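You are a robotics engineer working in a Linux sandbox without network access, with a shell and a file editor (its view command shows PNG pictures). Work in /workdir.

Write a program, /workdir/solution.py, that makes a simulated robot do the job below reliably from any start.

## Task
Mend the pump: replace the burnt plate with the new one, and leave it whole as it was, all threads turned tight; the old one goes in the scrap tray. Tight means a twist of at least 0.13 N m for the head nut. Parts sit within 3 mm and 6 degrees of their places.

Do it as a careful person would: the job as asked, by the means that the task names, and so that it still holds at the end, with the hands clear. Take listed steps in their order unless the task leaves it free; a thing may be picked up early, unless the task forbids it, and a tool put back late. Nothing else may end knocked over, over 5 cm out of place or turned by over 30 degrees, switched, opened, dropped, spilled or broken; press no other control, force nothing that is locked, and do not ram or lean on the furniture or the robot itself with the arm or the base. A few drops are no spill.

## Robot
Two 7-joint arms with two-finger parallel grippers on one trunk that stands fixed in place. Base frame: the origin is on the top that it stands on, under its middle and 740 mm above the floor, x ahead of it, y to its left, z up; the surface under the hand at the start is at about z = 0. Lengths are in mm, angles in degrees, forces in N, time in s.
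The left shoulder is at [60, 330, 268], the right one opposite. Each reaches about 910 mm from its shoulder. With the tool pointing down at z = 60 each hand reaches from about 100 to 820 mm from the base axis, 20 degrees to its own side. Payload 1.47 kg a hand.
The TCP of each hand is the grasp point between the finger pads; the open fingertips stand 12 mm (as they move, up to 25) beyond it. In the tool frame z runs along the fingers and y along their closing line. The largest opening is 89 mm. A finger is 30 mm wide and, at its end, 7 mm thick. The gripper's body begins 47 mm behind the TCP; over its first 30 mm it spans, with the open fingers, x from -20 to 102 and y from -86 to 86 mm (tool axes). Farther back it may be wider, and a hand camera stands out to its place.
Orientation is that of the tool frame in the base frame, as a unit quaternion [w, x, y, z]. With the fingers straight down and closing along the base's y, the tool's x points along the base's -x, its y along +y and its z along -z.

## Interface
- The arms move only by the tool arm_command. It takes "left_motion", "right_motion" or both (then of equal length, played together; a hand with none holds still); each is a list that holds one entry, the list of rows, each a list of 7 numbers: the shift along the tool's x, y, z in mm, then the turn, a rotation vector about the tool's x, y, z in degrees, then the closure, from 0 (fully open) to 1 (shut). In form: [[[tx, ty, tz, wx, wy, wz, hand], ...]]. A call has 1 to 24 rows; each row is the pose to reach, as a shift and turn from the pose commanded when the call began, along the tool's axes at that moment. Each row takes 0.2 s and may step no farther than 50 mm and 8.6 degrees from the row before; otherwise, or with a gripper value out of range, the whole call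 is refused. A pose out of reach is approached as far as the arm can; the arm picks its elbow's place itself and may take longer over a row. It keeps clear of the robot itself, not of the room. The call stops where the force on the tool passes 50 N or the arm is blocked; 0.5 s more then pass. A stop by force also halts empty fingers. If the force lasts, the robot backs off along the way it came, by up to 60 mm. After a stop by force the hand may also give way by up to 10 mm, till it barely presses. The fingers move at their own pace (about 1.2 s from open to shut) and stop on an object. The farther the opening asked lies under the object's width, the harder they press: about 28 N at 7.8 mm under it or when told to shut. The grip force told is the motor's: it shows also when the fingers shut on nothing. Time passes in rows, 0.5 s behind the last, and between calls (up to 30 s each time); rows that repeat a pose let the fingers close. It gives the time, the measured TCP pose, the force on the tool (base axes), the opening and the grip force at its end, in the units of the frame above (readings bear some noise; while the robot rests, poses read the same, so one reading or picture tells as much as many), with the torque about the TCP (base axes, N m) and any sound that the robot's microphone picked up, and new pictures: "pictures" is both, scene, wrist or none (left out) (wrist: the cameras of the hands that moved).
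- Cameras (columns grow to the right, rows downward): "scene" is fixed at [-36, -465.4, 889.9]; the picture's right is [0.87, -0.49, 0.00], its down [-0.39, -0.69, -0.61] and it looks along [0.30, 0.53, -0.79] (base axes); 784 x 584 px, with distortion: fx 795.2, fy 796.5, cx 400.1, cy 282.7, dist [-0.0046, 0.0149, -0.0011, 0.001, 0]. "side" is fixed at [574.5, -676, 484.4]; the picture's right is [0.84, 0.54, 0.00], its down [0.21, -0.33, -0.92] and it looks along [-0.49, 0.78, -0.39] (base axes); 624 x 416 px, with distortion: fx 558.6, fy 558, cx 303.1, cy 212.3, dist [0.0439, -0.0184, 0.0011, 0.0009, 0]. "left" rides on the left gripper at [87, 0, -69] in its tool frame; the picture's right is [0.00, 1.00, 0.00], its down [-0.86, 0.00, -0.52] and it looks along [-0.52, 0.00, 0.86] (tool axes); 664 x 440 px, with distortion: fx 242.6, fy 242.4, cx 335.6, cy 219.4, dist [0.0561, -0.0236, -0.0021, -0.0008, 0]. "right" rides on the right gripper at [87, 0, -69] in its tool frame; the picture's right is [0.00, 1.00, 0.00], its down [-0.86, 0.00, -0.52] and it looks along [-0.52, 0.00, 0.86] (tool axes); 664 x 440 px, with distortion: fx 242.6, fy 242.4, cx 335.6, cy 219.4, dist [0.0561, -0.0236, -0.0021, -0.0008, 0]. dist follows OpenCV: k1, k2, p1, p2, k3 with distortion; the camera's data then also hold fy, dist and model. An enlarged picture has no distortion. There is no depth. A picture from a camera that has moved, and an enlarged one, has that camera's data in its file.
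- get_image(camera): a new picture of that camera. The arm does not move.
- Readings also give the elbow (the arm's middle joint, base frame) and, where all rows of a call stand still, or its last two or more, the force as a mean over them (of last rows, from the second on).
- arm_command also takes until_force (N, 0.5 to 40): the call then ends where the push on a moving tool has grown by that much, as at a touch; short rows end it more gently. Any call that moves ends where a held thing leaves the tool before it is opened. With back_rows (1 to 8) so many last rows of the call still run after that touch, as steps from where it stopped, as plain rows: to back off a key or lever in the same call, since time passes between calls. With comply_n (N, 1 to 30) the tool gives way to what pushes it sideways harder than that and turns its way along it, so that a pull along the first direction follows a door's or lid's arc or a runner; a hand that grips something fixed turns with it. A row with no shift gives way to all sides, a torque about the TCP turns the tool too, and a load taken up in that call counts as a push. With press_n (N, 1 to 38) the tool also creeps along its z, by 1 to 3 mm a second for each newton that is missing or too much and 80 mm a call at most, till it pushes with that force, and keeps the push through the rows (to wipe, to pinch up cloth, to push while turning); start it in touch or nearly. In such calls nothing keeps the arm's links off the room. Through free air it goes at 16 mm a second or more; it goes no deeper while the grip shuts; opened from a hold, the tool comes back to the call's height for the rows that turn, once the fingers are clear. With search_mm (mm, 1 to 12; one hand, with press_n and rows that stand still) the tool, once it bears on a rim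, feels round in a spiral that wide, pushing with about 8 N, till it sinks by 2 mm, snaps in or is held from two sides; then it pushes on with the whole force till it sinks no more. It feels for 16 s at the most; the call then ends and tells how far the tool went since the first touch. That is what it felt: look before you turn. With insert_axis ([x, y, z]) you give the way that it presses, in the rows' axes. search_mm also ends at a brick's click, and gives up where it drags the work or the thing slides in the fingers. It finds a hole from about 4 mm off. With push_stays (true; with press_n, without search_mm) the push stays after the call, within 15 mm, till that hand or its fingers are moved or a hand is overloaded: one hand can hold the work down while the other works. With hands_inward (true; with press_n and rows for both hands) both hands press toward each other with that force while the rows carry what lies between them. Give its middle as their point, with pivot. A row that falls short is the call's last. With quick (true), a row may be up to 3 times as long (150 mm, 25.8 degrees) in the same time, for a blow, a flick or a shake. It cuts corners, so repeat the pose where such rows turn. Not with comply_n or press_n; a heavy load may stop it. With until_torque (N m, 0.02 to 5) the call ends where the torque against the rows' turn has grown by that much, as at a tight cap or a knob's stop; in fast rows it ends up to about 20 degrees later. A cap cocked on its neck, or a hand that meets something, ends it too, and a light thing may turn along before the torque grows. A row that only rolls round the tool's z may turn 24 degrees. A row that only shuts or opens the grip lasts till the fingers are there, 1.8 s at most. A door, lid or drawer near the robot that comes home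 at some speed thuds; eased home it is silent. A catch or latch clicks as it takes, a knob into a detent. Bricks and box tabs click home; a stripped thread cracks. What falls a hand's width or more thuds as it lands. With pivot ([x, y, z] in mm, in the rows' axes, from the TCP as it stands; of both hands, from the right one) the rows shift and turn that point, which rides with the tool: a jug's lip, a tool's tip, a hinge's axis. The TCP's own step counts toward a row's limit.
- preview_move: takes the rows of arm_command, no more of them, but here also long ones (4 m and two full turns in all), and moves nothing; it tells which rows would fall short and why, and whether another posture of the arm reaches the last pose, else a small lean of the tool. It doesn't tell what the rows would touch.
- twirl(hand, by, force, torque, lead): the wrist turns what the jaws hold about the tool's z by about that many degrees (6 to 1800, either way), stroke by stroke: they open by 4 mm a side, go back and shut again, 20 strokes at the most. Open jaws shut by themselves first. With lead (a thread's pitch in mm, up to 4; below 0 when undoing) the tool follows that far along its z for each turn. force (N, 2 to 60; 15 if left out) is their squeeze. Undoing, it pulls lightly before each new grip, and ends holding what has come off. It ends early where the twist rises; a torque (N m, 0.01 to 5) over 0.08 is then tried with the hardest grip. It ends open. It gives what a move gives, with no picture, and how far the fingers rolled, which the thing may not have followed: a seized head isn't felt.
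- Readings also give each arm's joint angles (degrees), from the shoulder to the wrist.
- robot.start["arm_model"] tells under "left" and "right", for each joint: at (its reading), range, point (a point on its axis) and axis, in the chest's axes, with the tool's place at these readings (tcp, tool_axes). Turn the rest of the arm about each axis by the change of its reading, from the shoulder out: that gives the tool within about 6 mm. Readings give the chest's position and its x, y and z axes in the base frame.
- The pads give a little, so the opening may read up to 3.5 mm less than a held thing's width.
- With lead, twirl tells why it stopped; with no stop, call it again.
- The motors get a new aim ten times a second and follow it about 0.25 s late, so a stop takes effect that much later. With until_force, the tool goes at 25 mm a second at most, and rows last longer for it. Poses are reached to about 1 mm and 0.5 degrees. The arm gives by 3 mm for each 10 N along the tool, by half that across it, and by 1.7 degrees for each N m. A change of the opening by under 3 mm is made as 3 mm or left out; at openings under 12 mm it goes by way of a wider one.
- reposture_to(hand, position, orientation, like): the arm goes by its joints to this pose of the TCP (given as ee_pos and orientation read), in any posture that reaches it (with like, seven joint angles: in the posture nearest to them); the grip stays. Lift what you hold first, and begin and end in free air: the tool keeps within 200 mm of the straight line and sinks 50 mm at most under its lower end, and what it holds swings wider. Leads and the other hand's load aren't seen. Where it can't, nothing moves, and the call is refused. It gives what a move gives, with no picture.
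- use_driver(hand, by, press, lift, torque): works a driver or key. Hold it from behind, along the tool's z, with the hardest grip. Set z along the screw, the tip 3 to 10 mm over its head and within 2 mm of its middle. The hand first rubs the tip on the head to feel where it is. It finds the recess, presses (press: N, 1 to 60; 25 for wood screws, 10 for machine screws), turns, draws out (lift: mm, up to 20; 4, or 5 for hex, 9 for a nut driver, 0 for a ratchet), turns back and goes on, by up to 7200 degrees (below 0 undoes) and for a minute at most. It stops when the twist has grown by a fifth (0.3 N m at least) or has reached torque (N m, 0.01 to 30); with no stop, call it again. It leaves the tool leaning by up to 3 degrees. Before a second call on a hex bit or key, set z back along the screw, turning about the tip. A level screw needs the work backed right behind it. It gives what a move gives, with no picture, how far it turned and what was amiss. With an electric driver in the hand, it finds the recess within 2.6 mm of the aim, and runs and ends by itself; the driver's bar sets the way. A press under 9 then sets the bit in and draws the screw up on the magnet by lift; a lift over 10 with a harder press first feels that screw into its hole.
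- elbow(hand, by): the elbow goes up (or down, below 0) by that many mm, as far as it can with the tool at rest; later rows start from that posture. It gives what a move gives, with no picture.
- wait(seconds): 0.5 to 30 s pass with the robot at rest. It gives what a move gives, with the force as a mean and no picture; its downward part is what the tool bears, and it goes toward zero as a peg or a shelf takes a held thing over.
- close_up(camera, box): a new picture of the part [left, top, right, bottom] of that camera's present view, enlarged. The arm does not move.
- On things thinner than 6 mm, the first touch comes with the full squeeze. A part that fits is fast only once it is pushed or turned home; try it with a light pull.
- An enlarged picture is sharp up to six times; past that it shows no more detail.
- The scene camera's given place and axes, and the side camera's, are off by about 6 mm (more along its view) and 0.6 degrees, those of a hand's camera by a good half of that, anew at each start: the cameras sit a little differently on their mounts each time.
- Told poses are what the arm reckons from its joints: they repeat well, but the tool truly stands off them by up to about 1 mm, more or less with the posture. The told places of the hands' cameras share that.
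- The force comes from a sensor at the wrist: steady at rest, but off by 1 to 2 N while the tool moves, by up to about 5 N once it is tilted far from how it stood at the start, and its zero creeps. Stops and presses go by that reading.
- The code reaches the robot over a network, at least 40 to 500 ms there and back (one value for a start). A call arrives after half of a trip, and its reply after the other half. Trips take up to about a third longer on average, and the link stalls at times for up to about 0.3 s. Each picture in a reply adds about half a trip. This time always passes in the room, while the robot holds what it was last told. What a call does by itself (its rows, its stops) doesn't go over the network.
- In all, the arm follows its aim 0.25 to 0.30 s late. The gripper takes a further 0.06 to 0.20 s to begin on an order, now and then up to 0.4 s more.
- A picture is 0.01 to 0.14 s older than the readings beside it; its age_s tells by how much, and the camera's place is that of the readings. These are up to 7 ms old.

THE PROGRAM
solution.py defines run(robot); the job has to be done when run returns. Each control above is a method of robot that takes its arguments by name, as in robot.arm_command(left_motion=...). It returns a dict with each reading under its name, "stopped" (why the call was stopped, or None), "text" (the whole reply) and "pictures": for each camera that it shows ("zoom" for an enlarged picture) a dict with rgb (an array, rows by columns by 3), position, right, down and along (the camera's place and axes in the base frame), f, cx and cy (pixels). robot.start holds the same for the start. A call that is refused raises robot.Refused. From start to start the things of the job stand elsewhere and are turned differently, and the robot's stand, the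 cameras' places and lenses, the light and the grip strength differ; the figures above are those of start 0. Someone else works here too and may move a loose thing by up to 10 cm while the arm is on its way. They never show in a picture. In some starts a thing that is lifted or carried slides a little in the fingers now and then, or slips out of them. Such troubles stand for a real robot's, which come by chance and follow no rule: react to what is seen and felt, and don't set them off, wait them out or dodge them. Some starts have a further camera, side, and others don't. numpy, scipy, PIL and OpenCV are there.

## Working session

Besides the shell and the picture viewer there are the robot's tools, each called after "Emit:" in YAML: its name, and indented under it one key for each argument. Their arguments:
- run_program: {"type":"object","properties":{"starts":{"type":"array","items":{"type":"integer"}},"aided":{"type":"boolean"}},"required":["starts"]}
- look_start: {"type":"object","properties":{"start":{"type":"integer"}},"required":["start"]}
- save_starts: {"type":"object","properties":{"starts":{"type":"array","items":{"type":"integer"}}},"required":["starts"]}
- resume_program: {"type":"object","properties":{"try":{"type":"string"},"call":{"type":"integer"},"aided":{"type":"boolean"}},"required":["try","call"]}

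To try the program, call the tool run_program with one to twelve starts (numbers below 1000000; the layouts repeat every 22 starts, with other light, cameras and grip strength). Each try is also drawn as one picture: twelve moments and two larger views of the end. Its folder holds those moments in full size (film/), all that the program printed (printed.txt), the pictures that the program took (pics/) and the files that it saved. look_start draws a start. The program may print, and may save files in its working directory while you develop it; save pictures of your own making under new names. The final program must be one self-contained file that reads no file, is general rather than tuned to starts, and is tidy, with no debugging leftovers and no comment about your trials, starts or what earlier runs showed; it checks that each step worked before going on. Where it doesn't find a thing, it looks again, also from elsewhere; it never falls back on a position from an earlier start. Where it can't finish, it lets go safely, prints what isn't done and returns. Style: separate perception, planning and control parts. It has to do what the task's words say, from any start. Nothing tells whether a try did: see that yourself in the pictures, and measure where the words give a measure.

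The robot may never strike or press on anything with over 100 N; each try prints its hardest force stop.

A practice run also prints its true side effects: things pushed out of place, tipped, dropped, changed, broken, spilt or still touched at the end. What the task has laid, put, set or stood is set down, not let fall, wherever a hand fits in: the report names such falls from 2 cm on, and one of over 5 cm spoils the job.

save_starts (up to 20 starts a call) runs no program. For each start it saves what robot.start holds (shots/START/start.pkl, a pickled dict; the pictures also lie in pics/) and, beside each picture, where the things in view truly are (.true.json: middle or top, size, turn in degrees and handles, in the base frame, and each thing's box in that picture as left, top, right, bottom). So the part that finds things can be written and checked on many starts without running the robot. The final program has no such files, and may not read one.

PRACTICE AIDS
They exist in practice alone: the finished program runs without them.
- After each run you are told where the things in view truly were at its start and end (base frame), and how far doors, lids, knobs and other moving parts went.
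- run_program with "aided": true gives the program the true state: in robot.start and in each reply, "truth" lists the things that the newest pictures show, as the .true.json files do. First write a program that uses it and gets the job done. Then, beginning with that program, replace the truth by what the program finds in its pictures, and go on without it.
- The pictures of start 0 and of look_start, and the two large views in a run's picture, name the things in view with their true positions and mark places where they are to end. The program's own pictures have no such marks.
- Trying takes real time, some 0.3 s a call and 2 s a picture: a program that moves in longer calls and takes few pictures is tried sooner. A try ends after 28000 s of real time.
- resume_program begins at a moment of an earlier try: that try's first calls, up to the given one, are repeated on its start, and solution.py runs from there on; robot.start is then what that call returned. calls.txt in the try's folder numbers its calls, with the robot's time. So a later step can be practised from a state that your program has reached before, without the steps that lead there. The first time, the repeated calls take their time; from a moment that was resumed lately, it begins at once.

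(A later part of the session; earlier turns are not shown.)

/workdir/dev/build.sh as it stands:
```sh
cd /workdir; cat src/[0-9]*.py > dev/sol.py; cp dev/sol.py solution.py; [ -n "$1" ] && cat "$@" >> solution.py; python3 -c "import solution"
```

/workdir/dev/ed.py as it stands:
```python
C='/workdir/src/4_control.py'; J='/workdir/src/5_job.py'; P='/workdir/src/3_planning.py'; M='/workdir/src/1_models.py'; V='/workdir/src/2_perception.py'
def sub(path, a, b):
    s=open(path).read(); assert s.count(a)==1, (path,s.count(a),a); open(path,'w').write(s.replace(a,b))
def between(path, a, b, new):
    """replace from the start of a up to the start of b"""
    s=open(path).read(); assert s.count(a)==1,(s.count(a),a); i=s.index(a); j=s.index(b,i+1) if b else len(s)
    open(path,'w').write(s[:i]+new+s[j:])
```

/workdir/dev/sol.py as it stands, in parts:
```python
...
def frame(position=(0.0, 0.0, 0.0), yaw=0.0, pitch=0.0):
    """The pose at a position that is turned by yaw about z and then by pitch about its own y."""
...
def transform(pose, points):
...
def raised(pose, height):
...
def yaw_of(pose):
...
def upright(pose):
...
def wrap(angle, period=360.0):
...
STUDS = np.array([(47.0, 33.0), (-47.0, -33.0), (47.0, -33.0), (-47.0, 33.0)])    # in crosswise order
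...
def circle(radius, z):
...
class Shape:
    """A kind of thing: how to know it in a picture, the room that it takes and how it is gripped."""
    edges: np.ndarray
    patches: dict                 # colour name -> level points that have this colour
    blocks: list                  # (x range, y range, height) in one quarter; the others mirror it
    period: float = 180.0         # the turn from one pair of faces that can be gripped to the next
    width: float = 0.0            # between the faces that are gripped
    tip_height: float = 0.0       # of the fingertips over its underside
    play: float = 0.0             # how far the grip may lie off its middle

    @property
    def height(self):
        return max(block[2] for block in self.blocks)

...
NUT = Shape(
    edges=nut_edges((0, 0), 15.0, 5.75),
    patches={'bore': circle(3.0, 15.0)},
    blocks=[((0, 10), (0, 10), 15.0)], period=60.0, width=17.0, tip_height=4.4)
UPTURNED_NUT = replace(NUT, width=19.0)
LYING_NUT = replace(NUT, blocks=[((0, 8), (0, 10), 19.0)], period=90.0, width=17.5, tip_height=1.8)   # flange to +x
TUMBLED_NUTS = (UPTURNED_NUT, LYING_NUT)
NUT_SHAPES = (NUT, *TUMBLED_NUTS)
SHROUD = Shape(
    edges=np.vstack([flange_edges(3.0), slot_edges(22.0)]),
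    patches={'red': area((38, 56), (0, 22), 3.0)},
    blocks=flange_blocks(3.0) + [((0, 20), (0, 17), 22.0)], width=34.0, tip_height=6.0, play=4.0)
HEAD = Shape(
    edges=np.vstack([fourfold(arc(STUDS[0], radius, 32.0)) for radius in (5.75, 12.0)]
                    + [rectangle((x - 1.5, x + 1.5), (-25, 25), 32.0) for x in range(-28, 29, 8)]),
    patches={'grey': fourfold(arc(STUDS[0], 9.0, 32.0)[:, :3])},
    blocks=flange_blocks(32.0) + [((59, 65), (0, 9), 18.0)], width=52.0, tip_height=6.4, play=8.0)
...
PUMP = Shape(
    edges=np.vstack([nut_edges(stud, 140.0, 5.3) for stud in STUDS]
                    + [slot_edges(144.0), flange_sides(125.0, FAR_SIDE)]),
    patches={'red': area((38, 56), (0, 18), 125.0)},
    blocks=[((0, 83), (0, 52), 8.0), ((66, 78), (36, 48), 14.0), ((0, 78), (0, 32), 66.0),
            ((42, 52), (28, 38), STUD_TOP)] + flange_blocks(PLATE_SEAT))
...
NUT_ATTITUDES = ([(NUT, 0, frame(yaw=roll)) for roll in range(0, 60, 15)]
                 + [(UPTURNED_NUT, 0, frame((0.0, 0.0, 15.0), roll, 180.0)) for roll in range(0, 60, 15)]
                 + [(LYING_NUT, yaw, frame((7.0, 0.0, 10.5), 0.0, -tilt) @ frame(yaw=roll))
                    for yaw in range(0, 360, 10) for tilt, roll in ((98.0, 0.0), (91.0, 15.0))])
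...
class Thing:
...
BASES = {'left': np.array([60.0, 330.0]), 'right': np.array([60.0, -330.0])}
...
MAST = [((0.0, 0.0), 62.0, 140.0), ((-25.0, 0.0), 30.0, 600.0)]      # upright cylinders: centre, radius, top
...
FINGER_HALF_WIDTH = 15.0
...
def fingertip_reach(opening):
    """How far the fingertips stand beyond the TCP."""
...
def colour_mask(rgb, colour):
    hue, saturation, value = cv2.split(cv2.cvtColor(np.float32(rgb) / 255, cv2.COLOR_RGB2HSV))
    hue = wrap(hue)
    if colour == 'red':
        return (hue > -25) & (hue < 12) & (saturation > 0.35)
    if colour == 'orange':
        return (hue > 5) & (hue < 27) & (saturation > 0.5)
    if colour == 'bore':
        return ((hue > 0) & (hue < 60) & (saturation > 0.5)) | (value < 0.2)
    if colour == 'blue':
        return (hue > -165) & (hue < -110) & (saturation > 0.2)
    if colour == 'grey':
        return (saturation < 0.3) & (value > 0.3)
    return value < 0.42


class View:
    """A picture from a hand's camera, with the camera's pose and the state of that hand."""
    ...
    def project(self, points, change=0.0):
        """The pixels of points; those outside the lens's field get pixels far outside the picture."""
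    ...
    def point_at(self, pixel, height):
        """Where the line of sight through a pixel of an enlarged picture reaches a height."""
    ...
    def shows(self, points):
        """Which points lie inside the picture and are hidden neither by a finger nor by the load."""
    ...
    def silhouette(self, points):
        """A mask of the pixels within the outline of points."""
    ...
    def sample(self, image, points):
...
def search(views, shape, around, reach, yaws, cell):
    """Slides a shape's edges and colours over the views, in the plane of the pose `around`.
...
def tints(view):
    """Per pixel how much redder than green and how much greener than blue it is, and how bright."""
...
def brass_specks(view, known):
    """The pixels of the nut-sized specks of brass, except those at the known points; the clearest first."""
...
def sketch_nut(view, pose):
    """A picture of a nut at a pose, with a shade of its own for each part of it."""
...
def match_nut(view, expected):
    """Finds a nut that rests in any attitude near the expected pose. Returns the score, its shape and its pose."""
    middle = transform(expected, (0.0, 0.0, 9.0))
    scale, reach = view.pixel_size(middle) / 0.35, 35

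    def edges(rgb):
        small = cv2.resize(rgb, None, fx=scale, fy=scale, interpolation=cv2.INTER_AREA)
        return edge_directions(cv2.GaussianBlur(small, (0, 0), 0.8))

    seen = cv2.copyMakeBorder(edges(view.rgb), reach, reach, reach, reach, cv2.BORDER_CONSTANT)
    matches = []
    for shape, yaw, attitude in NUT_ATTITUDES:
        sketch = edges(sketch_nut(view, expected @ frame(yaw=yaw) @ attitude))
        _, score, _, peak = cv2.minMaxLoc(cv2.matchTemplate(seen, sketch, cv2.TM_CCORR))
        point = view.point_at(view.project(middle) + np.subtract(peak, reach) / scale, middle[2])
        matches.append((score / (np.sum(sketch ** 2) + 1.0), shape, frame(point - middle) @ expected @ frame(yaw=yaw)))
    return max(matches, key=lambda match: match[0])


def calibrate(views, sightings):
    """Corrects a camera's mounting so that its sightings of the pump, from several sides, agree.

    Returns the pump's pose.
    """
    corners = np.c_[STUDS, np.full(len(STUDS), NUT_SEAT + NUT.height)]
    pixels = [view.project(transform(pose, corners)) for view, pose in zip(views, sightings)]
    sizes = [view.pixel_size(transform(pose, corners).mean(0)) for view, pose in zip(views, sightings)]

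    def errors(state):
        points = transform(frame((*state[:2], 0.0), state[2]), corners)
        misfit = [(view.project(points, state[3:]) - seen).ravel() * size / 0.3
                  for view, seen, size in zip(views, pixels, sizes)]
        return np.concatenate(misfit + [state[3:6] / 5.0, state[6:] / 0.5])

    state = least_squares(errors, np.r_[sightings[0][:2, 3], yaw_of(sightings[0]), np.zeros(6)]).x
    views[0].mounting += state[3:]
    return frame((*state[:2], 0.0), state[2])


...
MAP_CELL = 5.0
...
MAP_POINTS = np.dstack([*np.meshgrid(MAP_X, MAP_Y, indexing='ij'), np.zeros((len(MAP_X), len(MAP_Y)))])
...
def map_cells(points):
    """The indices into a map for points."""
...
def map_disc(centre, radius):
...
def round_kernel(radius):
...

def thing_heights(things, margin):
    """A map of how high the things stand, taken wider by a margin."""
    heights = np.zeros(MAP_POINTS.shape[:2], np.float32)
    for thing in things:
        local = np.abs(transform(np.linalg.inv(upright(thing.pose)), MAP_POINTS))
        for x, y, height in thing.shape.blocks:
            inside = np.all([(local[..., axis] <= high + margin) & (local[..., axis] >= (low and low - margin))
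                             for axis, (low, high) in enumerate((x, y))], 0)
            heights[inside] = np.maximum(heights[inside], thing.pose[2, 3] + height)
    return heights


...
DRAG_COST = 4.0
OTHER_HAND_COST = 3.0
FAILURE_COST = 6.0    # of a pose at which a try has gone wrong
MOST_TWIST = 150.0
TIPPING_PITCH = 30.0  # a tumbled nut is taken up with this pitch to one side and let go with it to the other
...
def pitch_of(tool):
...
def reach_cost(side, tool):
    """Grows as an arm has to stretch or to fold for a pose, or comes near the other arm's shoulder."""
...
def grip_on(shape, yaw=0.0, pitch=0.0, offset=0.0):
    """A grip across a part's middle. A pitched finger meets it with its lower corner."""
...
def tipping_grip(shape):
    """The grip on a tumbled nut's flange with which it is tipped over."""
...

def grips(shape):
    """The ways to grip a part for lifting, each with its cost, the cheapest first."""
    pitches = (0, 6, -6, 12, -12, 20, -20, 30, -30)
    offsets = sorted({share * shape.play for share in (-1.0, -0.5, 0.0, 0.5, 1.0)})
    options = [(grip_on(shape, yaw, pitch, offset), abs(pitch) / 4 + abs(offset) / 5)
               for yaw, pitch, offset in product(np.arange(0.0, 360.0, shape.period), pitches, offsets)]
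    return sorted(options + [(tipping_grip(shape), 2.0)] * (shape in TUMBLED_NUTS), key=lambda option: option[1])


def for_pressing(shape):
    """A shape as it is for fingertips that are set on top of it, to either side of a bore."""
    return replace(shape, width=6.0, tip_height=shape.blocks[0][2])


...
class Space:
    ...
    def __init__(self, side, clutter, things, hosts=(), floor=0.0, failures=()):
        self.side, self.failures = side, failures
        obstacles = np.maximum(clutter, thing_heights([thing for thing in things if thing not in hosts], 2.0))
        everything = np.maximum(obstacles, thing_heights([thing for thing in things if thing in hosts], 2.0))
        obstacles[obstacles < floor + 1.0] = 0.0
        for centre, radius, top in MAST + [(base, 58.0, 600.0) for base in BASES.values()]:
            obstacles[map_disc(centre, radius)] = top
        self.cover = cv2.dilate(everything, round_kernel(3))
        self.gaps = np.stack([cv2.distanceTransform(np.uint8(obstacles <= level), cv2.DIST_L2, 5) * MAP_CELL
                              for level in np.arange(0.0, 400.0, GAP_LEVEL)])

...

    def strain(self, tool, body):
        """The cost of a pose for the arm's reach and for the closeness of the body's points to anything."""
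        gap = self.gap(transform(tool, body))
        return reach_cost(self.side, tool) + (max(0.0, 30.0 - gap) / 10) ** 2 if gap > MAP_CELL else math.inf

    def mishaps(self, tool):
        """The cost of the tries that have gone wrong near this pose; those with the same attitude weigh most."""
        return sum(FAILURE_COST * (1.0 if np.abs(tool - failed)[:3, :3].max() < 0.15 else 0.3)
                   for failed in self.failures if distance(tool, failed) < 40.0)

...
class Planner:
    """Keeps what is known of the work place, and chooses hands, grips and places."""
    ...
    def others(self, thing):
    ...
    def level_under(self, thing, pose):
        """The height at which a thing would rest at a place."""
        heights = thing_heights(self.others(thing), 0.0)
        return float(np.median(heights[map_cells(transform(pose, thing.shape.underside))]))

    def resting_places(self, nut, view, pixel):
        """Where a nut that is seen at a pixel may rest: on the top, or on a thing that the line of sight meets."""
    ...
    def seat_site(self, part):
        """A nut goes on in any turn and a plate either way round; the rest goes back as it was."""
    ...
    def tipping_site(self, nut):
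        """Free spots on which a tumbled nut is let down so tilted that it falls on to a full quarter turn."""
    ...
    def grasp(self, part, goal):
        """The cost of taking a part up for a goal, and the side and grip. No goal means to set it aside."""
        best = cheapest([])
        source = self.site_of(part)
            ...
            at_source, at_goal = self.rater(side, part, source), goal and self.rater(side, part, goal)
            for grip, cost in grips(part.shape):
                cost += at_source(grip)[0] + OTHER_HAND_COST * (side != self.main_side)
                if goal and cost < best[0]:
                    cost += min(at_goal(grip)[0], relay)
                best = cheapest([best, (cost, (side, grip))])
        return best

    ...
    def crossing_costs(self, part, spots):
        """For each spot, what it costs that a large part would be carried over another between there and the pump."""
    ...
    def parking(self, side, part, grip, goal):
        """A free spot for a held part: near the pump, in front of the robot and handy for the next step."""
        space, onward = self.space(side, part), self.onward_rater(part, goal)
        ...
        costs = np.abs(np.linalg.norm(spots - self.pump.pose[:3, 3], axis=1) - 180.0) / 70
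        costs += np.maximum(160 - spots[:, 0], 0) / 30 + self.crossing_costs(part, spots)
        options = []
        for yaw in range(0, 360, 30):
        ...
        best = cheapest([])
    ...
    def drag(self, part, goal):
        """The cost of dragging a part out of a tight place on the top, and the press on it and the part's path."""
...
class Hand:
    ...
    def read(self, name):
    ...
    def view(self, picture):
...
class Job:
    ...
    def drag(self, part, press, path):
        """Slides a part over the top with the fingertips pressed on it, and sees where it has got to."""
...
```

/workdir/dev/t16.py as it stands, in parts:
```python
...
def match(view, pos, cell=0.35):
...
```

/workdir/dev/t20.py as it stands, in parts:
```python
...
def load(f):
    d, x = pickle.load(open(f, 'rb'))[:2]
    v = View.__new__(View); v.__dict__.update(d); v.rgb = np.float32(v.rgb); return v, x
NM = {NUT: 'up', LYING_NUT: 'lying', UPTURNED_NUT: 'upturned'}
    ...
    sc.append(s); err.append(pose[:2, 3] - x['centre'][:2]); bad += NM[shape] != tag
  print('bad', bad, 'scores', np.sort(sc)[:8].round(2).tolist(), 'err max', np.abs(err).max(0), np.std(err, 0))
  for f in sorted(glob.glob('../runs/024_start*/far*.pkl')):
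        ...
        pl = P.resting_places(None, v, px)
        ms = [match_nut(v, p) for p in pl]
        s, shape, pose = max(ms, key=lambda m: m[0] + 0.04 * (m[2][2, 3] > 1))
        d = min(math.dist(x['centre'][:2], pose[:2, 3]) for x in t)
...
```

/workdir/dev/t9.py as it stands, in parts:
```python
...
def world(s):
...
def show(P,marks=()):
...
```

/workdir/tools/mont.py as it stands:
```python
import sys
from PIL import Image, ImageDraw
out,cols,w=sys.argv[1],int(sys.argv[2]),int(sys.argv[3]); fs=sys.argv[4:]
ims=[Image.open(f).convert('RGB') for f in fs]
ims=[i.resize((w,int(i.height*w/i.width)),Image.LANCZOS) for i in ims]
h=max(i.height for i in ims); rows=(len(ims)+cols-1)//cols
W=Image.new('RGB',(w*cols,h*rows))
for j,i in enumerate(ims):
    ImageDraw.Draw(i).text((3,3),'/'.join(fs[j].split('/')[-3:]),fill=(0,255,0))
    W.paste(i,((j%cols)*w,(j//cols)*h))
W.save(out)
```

```bash
cd /workdir/dev; python3 - <<'EOF'
s=open('t20.py').read()
s=s.replace("        ms = [match_nut(v, p) for p in pl]\n","""        import copy; c = copy.copy(v); l = np.clip(px - 50, 0, None); c.rgb = v.rgb[l[1]:l[1] + 100, l[0]:l[0] + 100]; c.centre = v.centre - l; c.size = np.array(c.rgb.shape[1::-1])
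        ms = [match_nut(c, p) for p in pl]
""").replace("print('bad'","print(flush=True, end=''); print('bad'")
open('t20.py','w').write(s)
EOF
time timeout 500 python3 -u t20.py
```

```text
bad 0 scores [0.36000001430511475, 0.3799999952316284, 0.3799999952316284, 0.3799999952316284, 0.38999998569488525, 0.4099999964237213, 0.41999998688697815, 0.41999998688697815] err max [2.7 2.8] [0.8 0.7]
24/far0.pkl 0.34 lyin z0/1 d2 | 0.63 uptu z0/1 d1 | 0.56 up z0/1 d1 | 0.44 up z125/2 d1 | 0.40 lyin z0/1 d175 | 0.30 uptu z0/1 d131 | 0.27 lyin z66/2 d42 | 0.26 lyin z0/1 d169
24/far1.pkl 0.47 up z0/1 d3 | 0.60 uptu z0/1 d2 | 0.27 lyin z0/1 d3 | 0.47 up z125/3 d1 | 0.38 lyin z0/1 d342
24/far2.pkl 0.52 uptu z0/1 d1 | 0.38 lyin z0/1 d3 | 0.44 up z0/1 d1 | 0.47 uptu z125/2 d4 | 0.31 lyin z66/2 d35
40/far0.pkl 0.34 lyin z0/1 d1 | 0.39 up z0/1 d0 | 0.47 uptu z0/1 d0 | 0.45 up z125/2 d1 | 0.45 lyin z0/1 d167 | 0.42 lyin z0/1 d130 | 0.27 lyin z0/1 d144 | 0.19 lyin z0/1 d134
40/far1.pkl 0.33 lyin z0/1 d0 | 0.49 uptu z0/1 d1 | 0.31 up z0/1 d1 | 0.48 up z125/2 d1 | 0.32 lyin z-0/1 d238 | 0.33 lyin z8/2 d50 | 0.27 uptu z0/1 d261 | 0.23 lyin z0/1 d283
40/far2.pkl 0.39 lyin z0/1 d1 | 0.47 up z0/1 d1 | 0.37 uptu z0/1 d1 | 0.45 up z125/2 d1 | 0.38 lyin z8/3 d14 | 0.31 lyin z0/1 d175
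real	1m42.711s
user	1m41.576s
sys	0m0.638s
```

```bash
cd /workdir/dev; ls ../runs/024_start24/pics | head -30 | tr '\n' ' '; cat ../runs/024_start24/pics/$(ls ../runs/024_start24/pics | grep zoom.json | head -1); grep -m4 "#" ../runs/024_start24/log.txt | cut -c1-200; grep -m8 -n "PUMP" ../runs/024_start24/log.txt | cut -c1-200
```

```text
000_left.json 000_left.png 000_right.json 000_right.png 000_scene.json 000_scene.png 000_side.json 000_side.png 006_left.json 006_left.png 010_left.json 010_left.png 014_left.json 014_left.png 027_right.json 027_right.png 031_right.json 031_right.png 035_right.json 035_right.png 046_zoom.json 046_zoom.png 047_right.json 047_right.png 052_zoom.json 052_zoom.png 053_right.json 053_right.png 057_zoom.json 057_zoom.png {"position": [211.9, -476.2, 304.8], "right": [-0.826, 0.5637, -0.0019], "down": [0.4821, 0.7083, 0.5158], "along": [0.2921, 0.4251, -0.8567], "f": 378.1, "cx": 354.2, "cy": 330.6, "age_s": 0.036}  # search PUMP [ 253. -417.    0.   90.    0.] 0.57
  # search NEW_PLATE [ 142. -531.    0.   96.    0.] 0.47
  # search TRAY [ 193. -168.    0.  126.    0.] 0.81
  # 35 rest PUMP exp [ 253. -417.    0.   90.    0.] diff [-5.95  2.92  1.51 -0.13 -0.01  0.34] [0.9] TRUE [250.0, -420.0, 133.0] -90.0 0
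25:  # search PUMP [ 253. -417.    0.   90.    0.] 0.57
33:  # 35 rest PUMP exp [ 253. -417.    0.   90.    0.] diff [-5.95  2.92  1.51 -0.13 -0.01  0.34] [0.9] TRUE [250.0, -420.0, 133.0] -90.0 0
36:  # 39 rest PUMP exp [ 253. -417.    0.   90.    0.] diff [-2.03 -0.25  1.45  0.06 -0.01  0.46] [0.88] TRUE [250.0, -420.0, 133.0] -90.0 0
39:  # 43 rest PUMP exp [ 253. -417.    0.   90.    0.] diff [ 0.18  3.92  1.17  0.08 -0.09  0.37] [0.85] TRUE [250.0, -420.0, 133.0] -90.0 0
```

```bash
cd /workdir/dev; cat > t21.py <<'EOF'
from t20 import *
import json, re, os
def feats(v, s, shape, pose):
    red, yel, _ = tints(v)
    m = v.silhouette(transform(pose, np.vstack([circle(8.0, z) for z in (2, 14)]))) > 0
    golden = (red > -0.05) & (yel > 0.25) & (red < 0.9 * yel)
    return round(s, 2), NM[shape][:4], round(float(golden[m].mean()), 2)
if 'true' in sys.argv if (sys := __import__('sys')) else 0:
    out = []
    for f in sorted(glob.glob('../runs/024_start*/n*.pkl'))[::2]:
        v, (x, tag, yaw) = load(f)
        out.append(feats(v, *match_nut(v, frame(np.r_[x['centre'][:2], 0], 33))))
    print(out)
else:
  tiles = []
  for D in sorted(glob.glob('../runs/024_start*/')):
    m = re.search(r'rest PUMP exp \[([^\]]*)\] diff \[([^\]]*)\]', open(D + 'log.txt').read())
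    e, d = (np.array(g.split(), float) for g in m.groups()); pump = frame(e[:3], e[3]) @ frame((d[0], d[1], 0), d[5])
    P = Planner(); P.clutter[:] = 0; P.main_side = 'right'
    P.things = [Thing('p', PUMP, pump), Thing('h', HEAD, raised(pump, 90)), Thing('s', SHROUD, raised(pump, 122))]
    for j in sorted(glob.glob(D + 'pics/*zoom.json'))[:3]:
        c = json.load(open(j)); c['rgb'] = cv2.imread(j[:-4] + 'png')[..., ::-1]
        v = View(c, np.eye(4), 89, np.zeros(6)); out = []
        for px in brass_specks(v, transform(pump, np.c_[STUDS, np.full(4, 133.)]))[:3]:
            import copy; w = copy.copy(v); l = np.clip(px - 90, 0, None); w.rgb = v.rgb[l[1]:l[1] + 180, l[0]:l[0] + 180]; w.centre = v.centre - l; w.size = np.array(w.rgb.shape[1::-1])
            r = max((match_nut(w, p) for p in P.resting_places(None, v, px)), key=lambda m: m[0])
            out.append(feats(w, *r) + (round(r[2][2, 3]),))
        print(j[17:-10], out, flush=True)
EOF
timeout 200 python3 t21.py true | sed 's/np.float32//g'; timeout 350 python3 t21.py | sed 's/np.float32//g'
```

```text
[((0.49), 'lyin', 1.0), ((0.55), 'lyin', 0.98), ((0.4), 'lyin', 1.0), ((0.41), 'lyin', 0.99), ((0.5), 'lyin', 1.0), ((0.55), 'uptu', 1.0), ((0.72), 'uptu', 0.94), ((0.75), 'uptu', 1.0), ((0.55), 'up', 0.99), ((0.59), 'up', 0.96), ((0.49), 'lyin', 0.99), ((0.37), 'lyin', 1.0), ((0.58), 'uptu', 1.0), ((0.51), 'lyin', 0.98), ((0.44), 'lyin', 1.0), ((0.4), 'lyin', 1.0), ((0.5), 'lyin', 1.0), ((0.43), 'lyin', 1.0), ((0.43), 'lyin', 0.99), ((0.5), 'lyin', 0.99), ((0.48), 'lyin', 0.99), ((0.54), 'uptu', 0.99), ((0.49), 'uptu', 0.99), ((0.46), 'uptu', 1.0), ((0.45), 'up', 0.98), ((0.49), 'up', 0.98)]
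23/pics/044 [((0.39), 'lyin', 0.28, 0), ((0.35), 'lyin', 0.88, 0), ((0.4), 'lyin', 0.6, 0)]
23/pics/050 [((0.36), 'lyin', 0.32, 66), ((0.13), 'lyin', 0.98, 0), ((0.01), 'lyin', 1.0, 0)]
23/pics/055 [((0.44), 'up', 0.74, 0), ((0.32), 'lyin', 0.15, 66), ((0.32), 'lyin', 1.0, 0)]
24/pics/046 [((0.36), 'lyin', 0.29, 0), ((0.37), 'lyin', 0.08, 0), ((0.41), 'uptu', 0.45, 0)]
24/pics/052 [((0.01), 'lyin', 1.0, 0)]
24/pics/057 [((0.57), 'up', 0.23, 0), ((0.66), 'lyin', 0.59, 0), ((0.31), 'lyin', 0.12, 66)]
28/pics/051 [((0.34), 'lyin', 0.15, 0), ((0.24), 'lyin', 0.93, 0)]
28/pics/056 [((0.32), 'lyin', 0.0, 66)]
28/pics/061 [((0.7), 'uptu', 0.61, 66), ((0.45), 'up', 0.58, 0), ((0.43), 'lyin', 0.75, 0)]
29/pics/044 [((0.36), 'lyin', 0.27, 0), ((0.43), 'lyin', 0.49, 0)]
29/pics/050 [((0.36), 'uptu', 0.26, 0), ((0.13), 'lyin', 0.86, 0), ((0.15), 'lyin', 0.73, 0)]
29/pics/055 [((0.17), 'lyin', 0.8, 0), ((0.32), 'lyin', 0.22, 66)]
30/pics/044 [((0.46), 'lyin', 0.05, 0), ((0.1), 'lyin', 1.0, 0)]
30/pics/049 [((0.71), 'up', 0.2, 0), ((0.46), 'uptu', 0.56, 0), ((0.23), 'lyin', 0.31, 8)]
30/pics/054 [((0.59), 'up', 0.22, 0), ((0.44), 'lyin', 0.25, 8), ((0.28), 'lyin', 0.45, 0)]
33/pics/049 [((0.47), 'lyin', 0.51, 0), ((0.36), 'lyin', 0.67, 0), ((0.3), 'lyin', 0.59, 0)]
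33/pics/054 [((0.01), 'lyin', 1.0, 0)]
33/pics/059 [((0.41), 'lyin', 0.72, 0), ((0.37), 'lyin', 0.5, 0), ((0.39), 'uptu', 0.6, 0)]
36/pics/047 [((0.4), 'lyin', 0.12, 0), ((0.15), 'lyin', 0.83, 0), ((0.19), 'lyin', 0.91, 0)]
36/pics/052 [((0.53), 'uptu', 0.4, 0), ((0.42), 'lyin', 0.29, 66), ((0.09), 'lyin', 0.93, 0)]
36/pics/057 [((0.57), 'up', 0.19, 0), ((0.38), 'lyin', 0.3, 0), ((0.43), 'lyin', 0.88, 0)]
40/pics/049 [((0.33), 'lyin', 0.06, 0), ((0.27), 'up', 1.0, 0), ((0.01), 'lyin', 1.0, 0)]
40/pics/054 [((0.33), 'lyin', 0.0, 66), ((0.02), 'lyin', 1.0, 0), ((0.01), 'lyin', 1.0, 0)]
40/pics/059 [((0.35), 'lyin', 0.42, 0)]
```

```bash
cd /workdir/dev; cat > e_.py <<'EOF'
from ed import *
sub(V, """    if colour == 'blue':""", """    if colour == 'brass':
        return (hue > 22) & (hue < 66) & (saturation > 0.2)
    if colour == 'blue':""")
between(V, "    matches = []\n", "def calibrate(views", """    brass, matches = np.float32(colour_mask(view.rgb, 'brass')), []
    for shape, yaw, attitude in NUT_ATTITUDES:
        pose = expected @ frame(yaw=yaw)
        sketch = edges(sketch_nut(view, pose @ attitude))
        _, overlap, _, peak = cv2.minMaxLoc(cv2.matchTemplate(seen, sketch, cv2.TM_CCORR))
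        pose = frame(view.point_at(view.project(middle) + np.subtract(peak, reach) / scale, middle[2]) - middle) @ pose
        wall = transform(pose @ attitude, [circle(7.2, 1.0), circle(7.2, 14.0)])
        share = np.mean(view.sample(brass, wall) * view.shows(wall))
        matches.append((overlap / (np.sum(sketch ** 2) + 1.0) * np.clip((share - 0.55) / 0.3, 0.0, 1.0), shape, pose))
    return max(matches, key=lambda match: match[0])


""")
EOF
python3 e_.py; cd ..; sh dev/build.sh; cd dev; timeout 200 python3 t21.py true | sed 's/np.float32//g'; timeout 350 python3 t21.py | sed 's/np.float32//g' | grep "((0.[3-9]"
```

```text
[((0.49), 'lyin', 1.0), ((0.55), 'lyin', 0.98), ((0.4), 'lyin', 1.0), ((0.41), 'lyin', 0.99), ((0.5), 'lyin', 1.0), ((0.55), 'uptu', 1.0), ((0.72), 'uptu', 0.94), ((0.75), 'uptu', 1.0), ((0.55), 'up', 0.99), ((0.59), 'up', 0.96), ((0.49), 'lyin', 0.99), ((0.37), 'lyin', 1.0), ((0.58), 'uptu', 1.0), ((0.51), 'lyin', 0.98), ((0.44), 'lyin', 1.0), ((0.4), 'lyin', 1.0), ((0.5), 'lyin', 1.0), ((0.43), 'lyin', 1.0), ((0.43), 'lyin', 0.99), ((0.5), 'lyin', 0.99), ((0.48), 'lyin', 0.99), ((0.54), 'uptu', 0.99), ((0.49), 'uptu', 0.99), ((0.46), 'uptu', 1.0), ((0.45), 'up', 0.98), ((0.49), 'up', 0.98)]
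23/pics/055 [((0.44), 'up', 0.74, 0), ((0.0), 'lyin', 0.54, 0), ((0.28), 'lyin', 1.0, 0)]
28/pics/061 [((0.7), 'uptu', 0.61, 66), ((0.45), 'up', 0.58, 0), ((0.43), 'lyin', 0.75, 0)]
30/pics/049 [((0.27), 'lyin', 0.24, 0), ((0.39), 'lyin', 0.56, 0), ((0.0), 'up', 0.31, 0)]
33/pics/059 [((0.34), 'lyin', 0.73, 0), ((0.17), 'uptu', 0.54, 0), ((0.28), 'up', 0.68, 0)]
```

```bash
cd /workdir; sh dev/build.sh; cd dev; cat > t22.py <<'EOF'
from t9 import *
import sys
rng = np.random.default_rng(1)
for s in map(int, sys.argv[1:]):
    P, parts = world(s); nut = parts['nut0']; nut.fitted = False
    for name, pos in (('side', (20, 62, 0)), ('side2', (-45, -62, 0)), ('end', (93, 10, 0)), ('end2', (-93, -30, 0)), ('near', (10, 80, 0)), ('shroud', (38, 3, 125)), ('foot', (0, 44, 8))):
        out = []
        for shape in (NUT, LYING_NUT):
            nut.shape = shape; nut.pose = P.pump.pose @ frame(pos, rng.uniform(0, 360)); t0 = time.time()
            goal = P.seat_site(nut) if shape is NUT else P.tipping_site(nut)
            c, g = P.grasp(nut, goal); dc, d = P.drag(nut, goal) if c > DRAG_COST else (math.inf, None)
            out.append(f"grasp {c:.0f} {g and (g[0][0], round(pitch_of(g[1])))} drag {dc:.0f} {d and (round(pitch_of(d[0])), (d[1][-1] - nut.pose)[:2, 3].round().tolist())} {time.time() - t0:.0f}s")
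        print(s, name.ljust(6), ' || '.join(out), flush=True)
EOF
timeout 550 python3 t22.py 0 2 5
```

```text
0 side   grasp inf None drag inf None 1s || grasp inf None drag inf None 1s
0 side2  grasp inf None drag inf None 1s || grasp inf None drag inf None 1s
0 end    grasp inf None drag inf None 1s || grasp inf None drag inf None 1s
0 end2   grasp inf None drag inf None 1s || grasp inf None drag inf None 1s
0 near   grasp inf None drag 24 (30, [-35.0, -35.0]) 1s || grasp inf None drag 31 (20, [-57.0, -57.0]) 1s
0 shroud grasp inf None drag inf None 0s || grasp inf None drag inf None 0s
0 foot   grasp inf None drag inf None 0s || grasp inf None drag inf None 0s
2 side   grasp inf None drag inf None 1s || grasp inf None drag inf None 1s
2 side2  grasp inf None drag inf None 1s || grasp inf None drag inf None 1s
2 end    grasp inf None drag inf None 1s || grasp inf None drag inf None 1s
2 end2   grasp inf None drag inf None 1s || grasp inf None drag inf None 1s
2 near   grasp inf None drag inf None 1s || grasp inf None drag inf None 1s
2 shroud grasp inf None drag inf None 0s || grasp inf None drag inf None 0s
2 foot   grasp inf None drag inf None 0s || grasp inf None drag inf None 0s
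5 side   grasp inf None drag inf None 1s || grasp inf None drag inf None 1s
5 side2  grasp inf None drag inf None 1s || grasp inf None drag inf None 1s
5 end    grasp inf None drag inf None 1s || grasp inf None drag inf None 1s
5 end2   grasp inf None drag inf None 1s || grasp inf None drag inf None 1s
5 near   grasp 24 ('l', 30) drag inf None 1s || grasp inf None drag inf None 1s
5 shroud grasp inf None drag inf None 0s || grasp inf None drag inf None 0s
5 foot   grasp inf None drag inf None 0s || grasp inf None drag inf None 0s
```

```bash
cd /workdir; python3 - <<'EOF'
import glob, re, numpy as np, math
for f in sorted(glob.glob('runs/0*_start*/log.txt')):
    L = open(f).read().split('\n'); pump = None; what = ''
    for i, l in enumerate(L):
        m = re.search(r'rest PUMP exp \[([^\]]*)\] diff \[([^\]]*)\]', l)
        if m and pump is None: e, d = (np.array(g.split(), float) for g in m.groups()); a = math.radians(e[3]); R = np.array([[math.cos(a), -math.sin(a)], [math.sin(a), math.cos(a)]]); pump = e[:2] + R @ d[:2]
        if l.startswith('>> carry'): what = l[9:]
        if re.match(r'\d+ arm', l) and re.search(r'left the|slipped|no longer|has left|out of the', l) and pump is not None:
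            p = np.array(re.search(r' p \[([^\]]*)\]', l).group(1).split(','), float)
            nxt = next((x for x in L[i:i + 60] if re.search(r'# \d+ rest', x) and 'diff [' in x), '')
            m = re.search(r'exp \[([^\]]*)\] diff \[([^\]]*)\]', nxt); q = None if not m else np.array(m.group(1).split(), float)[:3]
            print(f[5:-8], l.split()[0], what[:34].ljust(34), 'at', np.r_[(p[:2] - pump) @ R, p[2]].round(), 'found', q if q is None else np.r_[(q[:2] - pump) @ R, q[2]].round())
EOF
```

```text
012_start5 109 nut 1 set aside                    at [ 47.  22. 193.] found None
012_start7 103 nut 1 set aside                    at [ 36.  21. 194.] found None
013_start7 356 new plate to its seat              at [-180. -121.   59.] found [-180. -121.    0.]
015_start10 313 cylinder head aside                at [  2.  -2. 162.] found [ 1. -2. 90.]
015_start10 354 burnt plate to the scrap tray      at [169.   6. 180.] found [ 149. -134.    0.]
019_start23 461 cylinder head to its seat          at [-176.   31.  136.] found [-176.   35.    0.]
019_start26 171 second nut aside                   at [-53. -34. 206.] found [-53. -34. 134.]
019_start26 218 second nut aside                   at [-53. -34. 174.] found [-53. -34. 134.]
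019_start26 273 second nut aside                   at [-53. -35. 174.] found [-53. -34. 134.]
019_start26 328 second nut aside                   at [-53. -35. 174.] found [-53. -34. 134.]
019_start26 379 second nut aside                   at [-54. -36. 174.] found [-53. -34. 134.]
019_start26 429 second nut aside                   at [-54. -35. 174.] found [-53. -34. 134.]
019_start26 958 third nut to its seat              at [ 50. -84. 218.] found [238.  -4.   0.]
019_start40 164 second nut aside                   at [ -20. -130.  141.] found [ -21. -108.    0.]
```

```bash
cd /workdir; ls runs/012_start5 runs/012_start5/film | tr '\n' ' '; for s in 5 7; do grep -n "" runs/012_start$s/log.txt | sed -n '/ 10[0-9] arm/,+0p' | tail -3 | cut -c1-200; ls runs/012_start$s/pics/*zoom.png | tail -8 | tr '\n' ' '; done; python3 tools/mont.py /tmp/m.png 2 700 $(ls runs/012_start5/film/*.png | tail -1) $(ls runs/012_start7/film/*.png | tail -1)
```

```text
runs/012_start5: calls.txt film film.png log.txt pics printed.txt solution.py  runs/012_start5/film: 00_0s.png 01_19s.png 02_29s.png 03_48s.png 04_66s.png 05_87s.png 06_102s.png 07_122s.png 08_139s.png 09_168s.png 10_188s.png 11_223s.png runs/012_start5/pics/045_zoom.png runs/012_start5/pics/050_zoom.png runs/012_start5/pics/055_zoom.png runs/012_start5/pics/060_zoom.png runs/012_start5/pics/134_zoom.png runs/012_start7/pics/047_zoom.png runs/012_start7/pics/053_zoom.png runs/012_start7/pics/058_zoom.png runs/012_start7/pics/063_zoom.png runs/012_start7/pics/130_zoom.png 
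```

View /tmp/m.png

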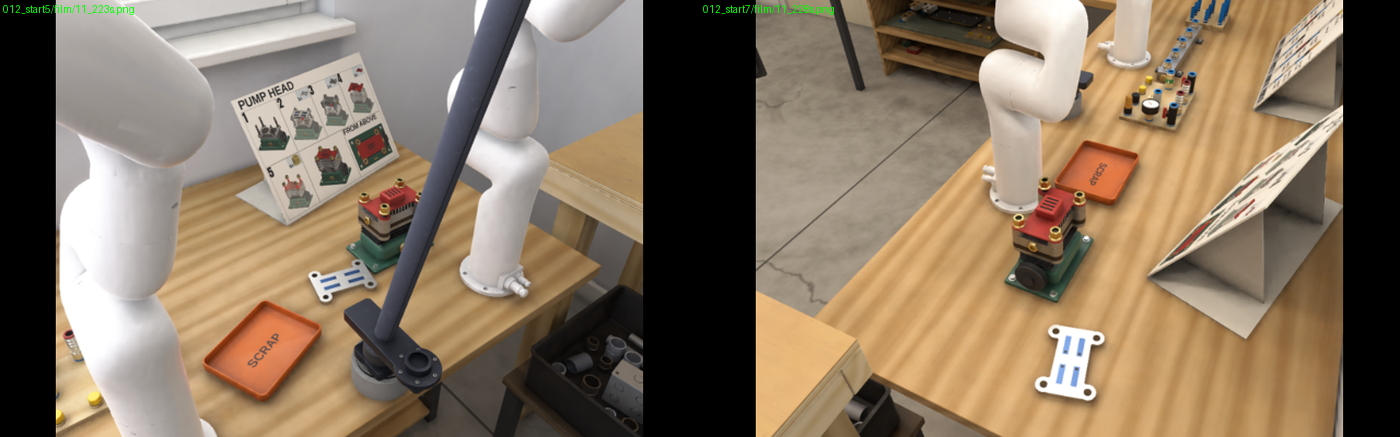

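```bash
cd /workdir/dev; cat > e_.py <<'EOF'
from ed import *
sub(M, "blocks=[((0, 10), (0, 10), 15.0)], period=60.0, width=17.0, tip_height=4.4)", "blocks=[((0, 10), (0, 10), 15.0)], period=30.0, width=17.0, tip_height=4.4, play=10.0)")
sub(M, "LYING_NUT = replace(NUT, blocks=[((0, 8), (0, 10), 19.0)], period=90.0, width=17.5, tip_height=1.8)   # flange to +x",
       "LYING_NUT = replace(NUT, blocks=[((0, 8), (0, 10), 19.0)], width=17.5, tip_height=1.8)     # its flange to +x")
sub(M, "# the turn from one pair of faces that can be gripped to the next", "# the turn from one way to grip it to the next")
sub(V, '''def thing_heights(things, margin):
    """A map of how high the things stand, taken wider by a margin."""
    heights = np.zeros(MAP_POINTS.shape[:2], np.float32)
    for thing in things:
        local = np.abs(transform(np.linalg.inv(upright(thing.pose)), MAP_POINTS))
''', '''def thing_heights(things, margin, points=MAP_POINTS):
    """How high the things, taken wider by a margin, stand at the points."""
    heights = np.zeros(points.shape[:-1], np.float32)
    for thing in things:
        local = np.abs(transform(np.linalg.inv(upright(thing.pose)), points))
''')
between(P, "def grips(shape):", "def for_pressing", '''def nut_grip_cost(shape, grip):
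    """Grows as the pads cover less of a nut, or meet a lying one askew."""
    x, _, z = transform(np.linalg.inv(grip), (0.0, 0.0, 12.0))
    cover = min(FINGER_HALF_WIDTH - abs(x), fingertip_reach(shape.width) - z)
    skew = abs(wrap(yaw_of(grip), 90.0)) * (shape is LYING_NUT)
    return max(0.0, 5.0 - cover) + skew / 10 if cover > 0.5 else math.inf


@lru_cache
def grips(shape):
    """The ways to grip a part for lifting, each with its cost, the cheapest first."""
    pitches = (0, 6, -6, 12, -12, 20, -20, 30, -30)
    offsets = [share * shape.play for share in (-1.0, -0.5, 0.0, 0.5, 1.0)]
    options = [(grip_on(shape, yaw, pitch, offset), abs(pitch) / 4 + abs(offset) / 5)
               for yaw, pitch, offset in product(np.arange(0.0, 360.0, shape.period), pitches, offsets)]
    if shape in NUT_SHAPES:
        options = [(grip, cost + nut_grip_cost(shape, grip)) for grip, cost in options]
    if shape in TUMBLED_NUTS:
        options.append((tipping_grip(shape), 2.0))
    return sorted((option for option in options if math.isfinite(option[1])), key=lambda option: option[1])


''')
between(P, "        self.side, self.failures = side, failures\n", "        self.cover = ", '''        self.side, self.failures = side, failures
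        self.things = [thing for thing in things if thing not in hosts]
        self.fixtures = clutter.copy()
        for centre, radius, top in MAST + [(base, 58.0, 600.0) for base in BASES.values()]:
            self.fixtures[map_disc(centre, radius)] = top
        obstacles = np.maximum(self.fixtures, thing_heights(self.things, 2.0))
        obstacles[obstacles < floor + 1.0] = 0.0
''')
sub(P, "self.cover = cv2.dilate(everything, round_kernel(3))", "self.cover = cv2.dilate(np.maximum(clutter, thing_heights(things, 2.0)), round_kernel(3))")
between(P, "    def strain(self, tool, body):", "    def mishaps(", '''    def just_clears(self, points):
        """Whether points that are too near something for the map to tell do in fact keep off it."""
        return (np.all(points[:, 2] > self.fixtures[map_cells(points)])
                and np.all(points[:, 2] > thing_heights(self.things, 1.5, points) + 1.0))

    def strain(self, tool, body):
        """The cost of a pose for the arm's reach and for the closeness of the body's points to anything."""
        points = transform(tool, body)
        gap = self.gap(points)
        if gap > MAP_CELL:
            return reach_cost(self.side, tool) + (max(0.0, 30.0 - gap) / 10) ** 2
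        return reach_cost(self.side, tool) + TIGHT_PLACE_COST if self.just_clears(points) else math.inf

''')
sub(P, "OTHER_HAND_COST = 3.0\n", "OTHER_HAND_COST = 3.0\nTIGHT_PLACE_COST = 25.0\n")
sub(P, '''            for grip, cost in grips(part.shape):
                cost += at_source(grip)[0] + OTHER_HAND_COST * (side != self.main_side)
                if goal''', '''            for grip, cost in grips(part.shape):
                if cost >= best[0]:
                    break
                cost += at_source(grip)[0] + OTHER_HAND_COST * (side != self.main_side)
                if goal''')
sub(P, "        costs += np.maximum(160 - spots[:, 0], 0) / 30 + self.crossing_costs(part, spots)\n",
       "        costs += np.linalg.norm(spots[:, :2] - part.pose[:2, 3], axis=1) / 120\n        costs += np.maximum(160 - spots[:, 0], 0) / 30 + self.crossing_costs(part, spots)\n")
sub(P, "near the pump, in front of the robot and handy", "near the pump, not far to go, in front of the robot and handy")
sub(P, '''        heights = thing_heights(self.others(thing), 0.0)
        return float(np.median(heights[map_cells(transform(pose, thing.shape.underside))]))
''', '''        return float(np.median(thing_heights(self.others(thing), 0.0, transform(pose, thing.shape.underside))))
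''')
EOF
python3 e_.py; cd ..; sh dev/build.sh; cd dev; timeout 560 python3 t22.py 2 5 0
```

```text
2 side   grasp inf None drag inf None 1s || grasp inf None drag inf None 1s
2 side2  grasp inf None drag inf None 2s || grasp inf None drag inf None 1s
2 end    grasp 35 ('r', 12) drag inf None 2s || grasp 51 ('r', 20) drag inf None 1s
2 end2   grasp 32 ('r', 12) drag inf None 2s || grasp 48 ('r', 20) drag inf None 1s
2 near   grasp inf None drag inf None 2s || grasp inf None drag 74 (30, [-110.0, -191.0]) 1s
2 shroud grasp 29 ('r', 12) drag inf None 1s || grasp inf None drag inf None 1s
2 foot   grasp inf None drag inf None 0s || grasp inf None drag inf None 0s
5 side   grasp 54 ('l', 20) drag inf None 2s || grasp 102 ('l', 20) drag inf None 2s
5 side2  grasp 45 ('r', 20) drag inf None 2s || grasp 48 ('r', 20) drag inf None 2s
5 end    grasp inf None drag inf None 2s || grasp inf None drag inf None 2s
5 end2   grasp 42 ('r', 12) drag inf None 2s || grasp 45 ('r', 20) drag inf None 1s
5 near   grasp 25 ('r', 30) drag inf None 2s || grasp 31 ('r', 30) drag inf None 3s
5 shroud grasp 42 ('r', -30) drag inf None 1s || grasp inf None drag inf None 1s
5 foot   grasp inf None drag inf None 1s || grasp inf None drag inf None 1s
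0 side   grasp 47 ('r', 30) drag inf None 2s || grasp 47 ('r', 20) drag inf None 2s
0 side2  grasp 42 ('r', 30) drag inf None 2s || grasp inf None drag inf None 2s
0 end    grasp 41 ('r', 12) drag inf None 2s || grasp inf None drag inf None 2s
0 end2   grasp inf None drag inf None 2s || grasp inf None drag inf None 2s
0 near   grasp 29 ('l', 30) drag 20 (20, [-57.0, -57.0]) 2s || grasp 31 ('l', 20) drag 31 (20, [-57.0, -57.0]) 2s
0 shroud grasp inf None drag inf None 1s || grasp inf None drag inf None 1s
0 foot   grasp inf None drag inf None 1s || grasp inf None drag inf None 1s
```

```bash
cd /workdir/dev; cat > t23.py <<'EOF'
from t9 import *
import sys
tiles = []
for s in map(int, sys.argv[1:]):
    P, parts = world(s); nut = parts['nut0']; nut.fitted = False
    im = show(P); px = lambda q: (int((900 - q[1]) / 2.5), int((650 - q[0]) / 2.5))
    ring = [(x, sy * (52 + 10.5 + d)) for x in (-70, -35, 0, 35, 70) for sy in (1, -1) for d in (0, 18)] + [(sx * (83 + 10.5 + d), y) for y in (-35, 0, 35) for sx in (1, -1) for d in (0, 18)]
    n = 0; ok = 0
    for pos in ring:
        nut.pose = P.pump.pose @ frame((*pos, 0), 17 * n); nut.shape = NUT
        if thing_heights(P.others(nut), 8.0, nut.pose[None, :3, 3])[0] > 0: continue
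        c, g = P.grasp(nut, None); n += 1; ok += g is not None
        cv2.circle(im, px(nut.pose[:3, 3]), 3, (0, 255, 0) if g else (255, 0, 255), -1)
    print(s, ok, n, flush=True)
    c = px(P.pump.pose[:3, 3]); im = cv2.copyMakeBorder(im, 120, 120, 120, 120, 0)[c[1]:c[1] + 240, c[0]:c[0] + 240]
    cv2.imwrite(f'/tmp/f{s}.png', cv2.resize(im, None, fx=2, fy=2)); tiles.append(f'/tmp/f{s}.png')
import os; os.system('python3 ../tools/mont.py /tmp/m.png 4 400 ' + ' '.join(tiles))
EOF
timeout 570 python3 t23.py 0 1 2 3 5 7 11 14
```

```text
0 25 29
1 25 32
2 20 30
3 27 31
5 24 28
7 25 32
11 22 32
14 29 32
```

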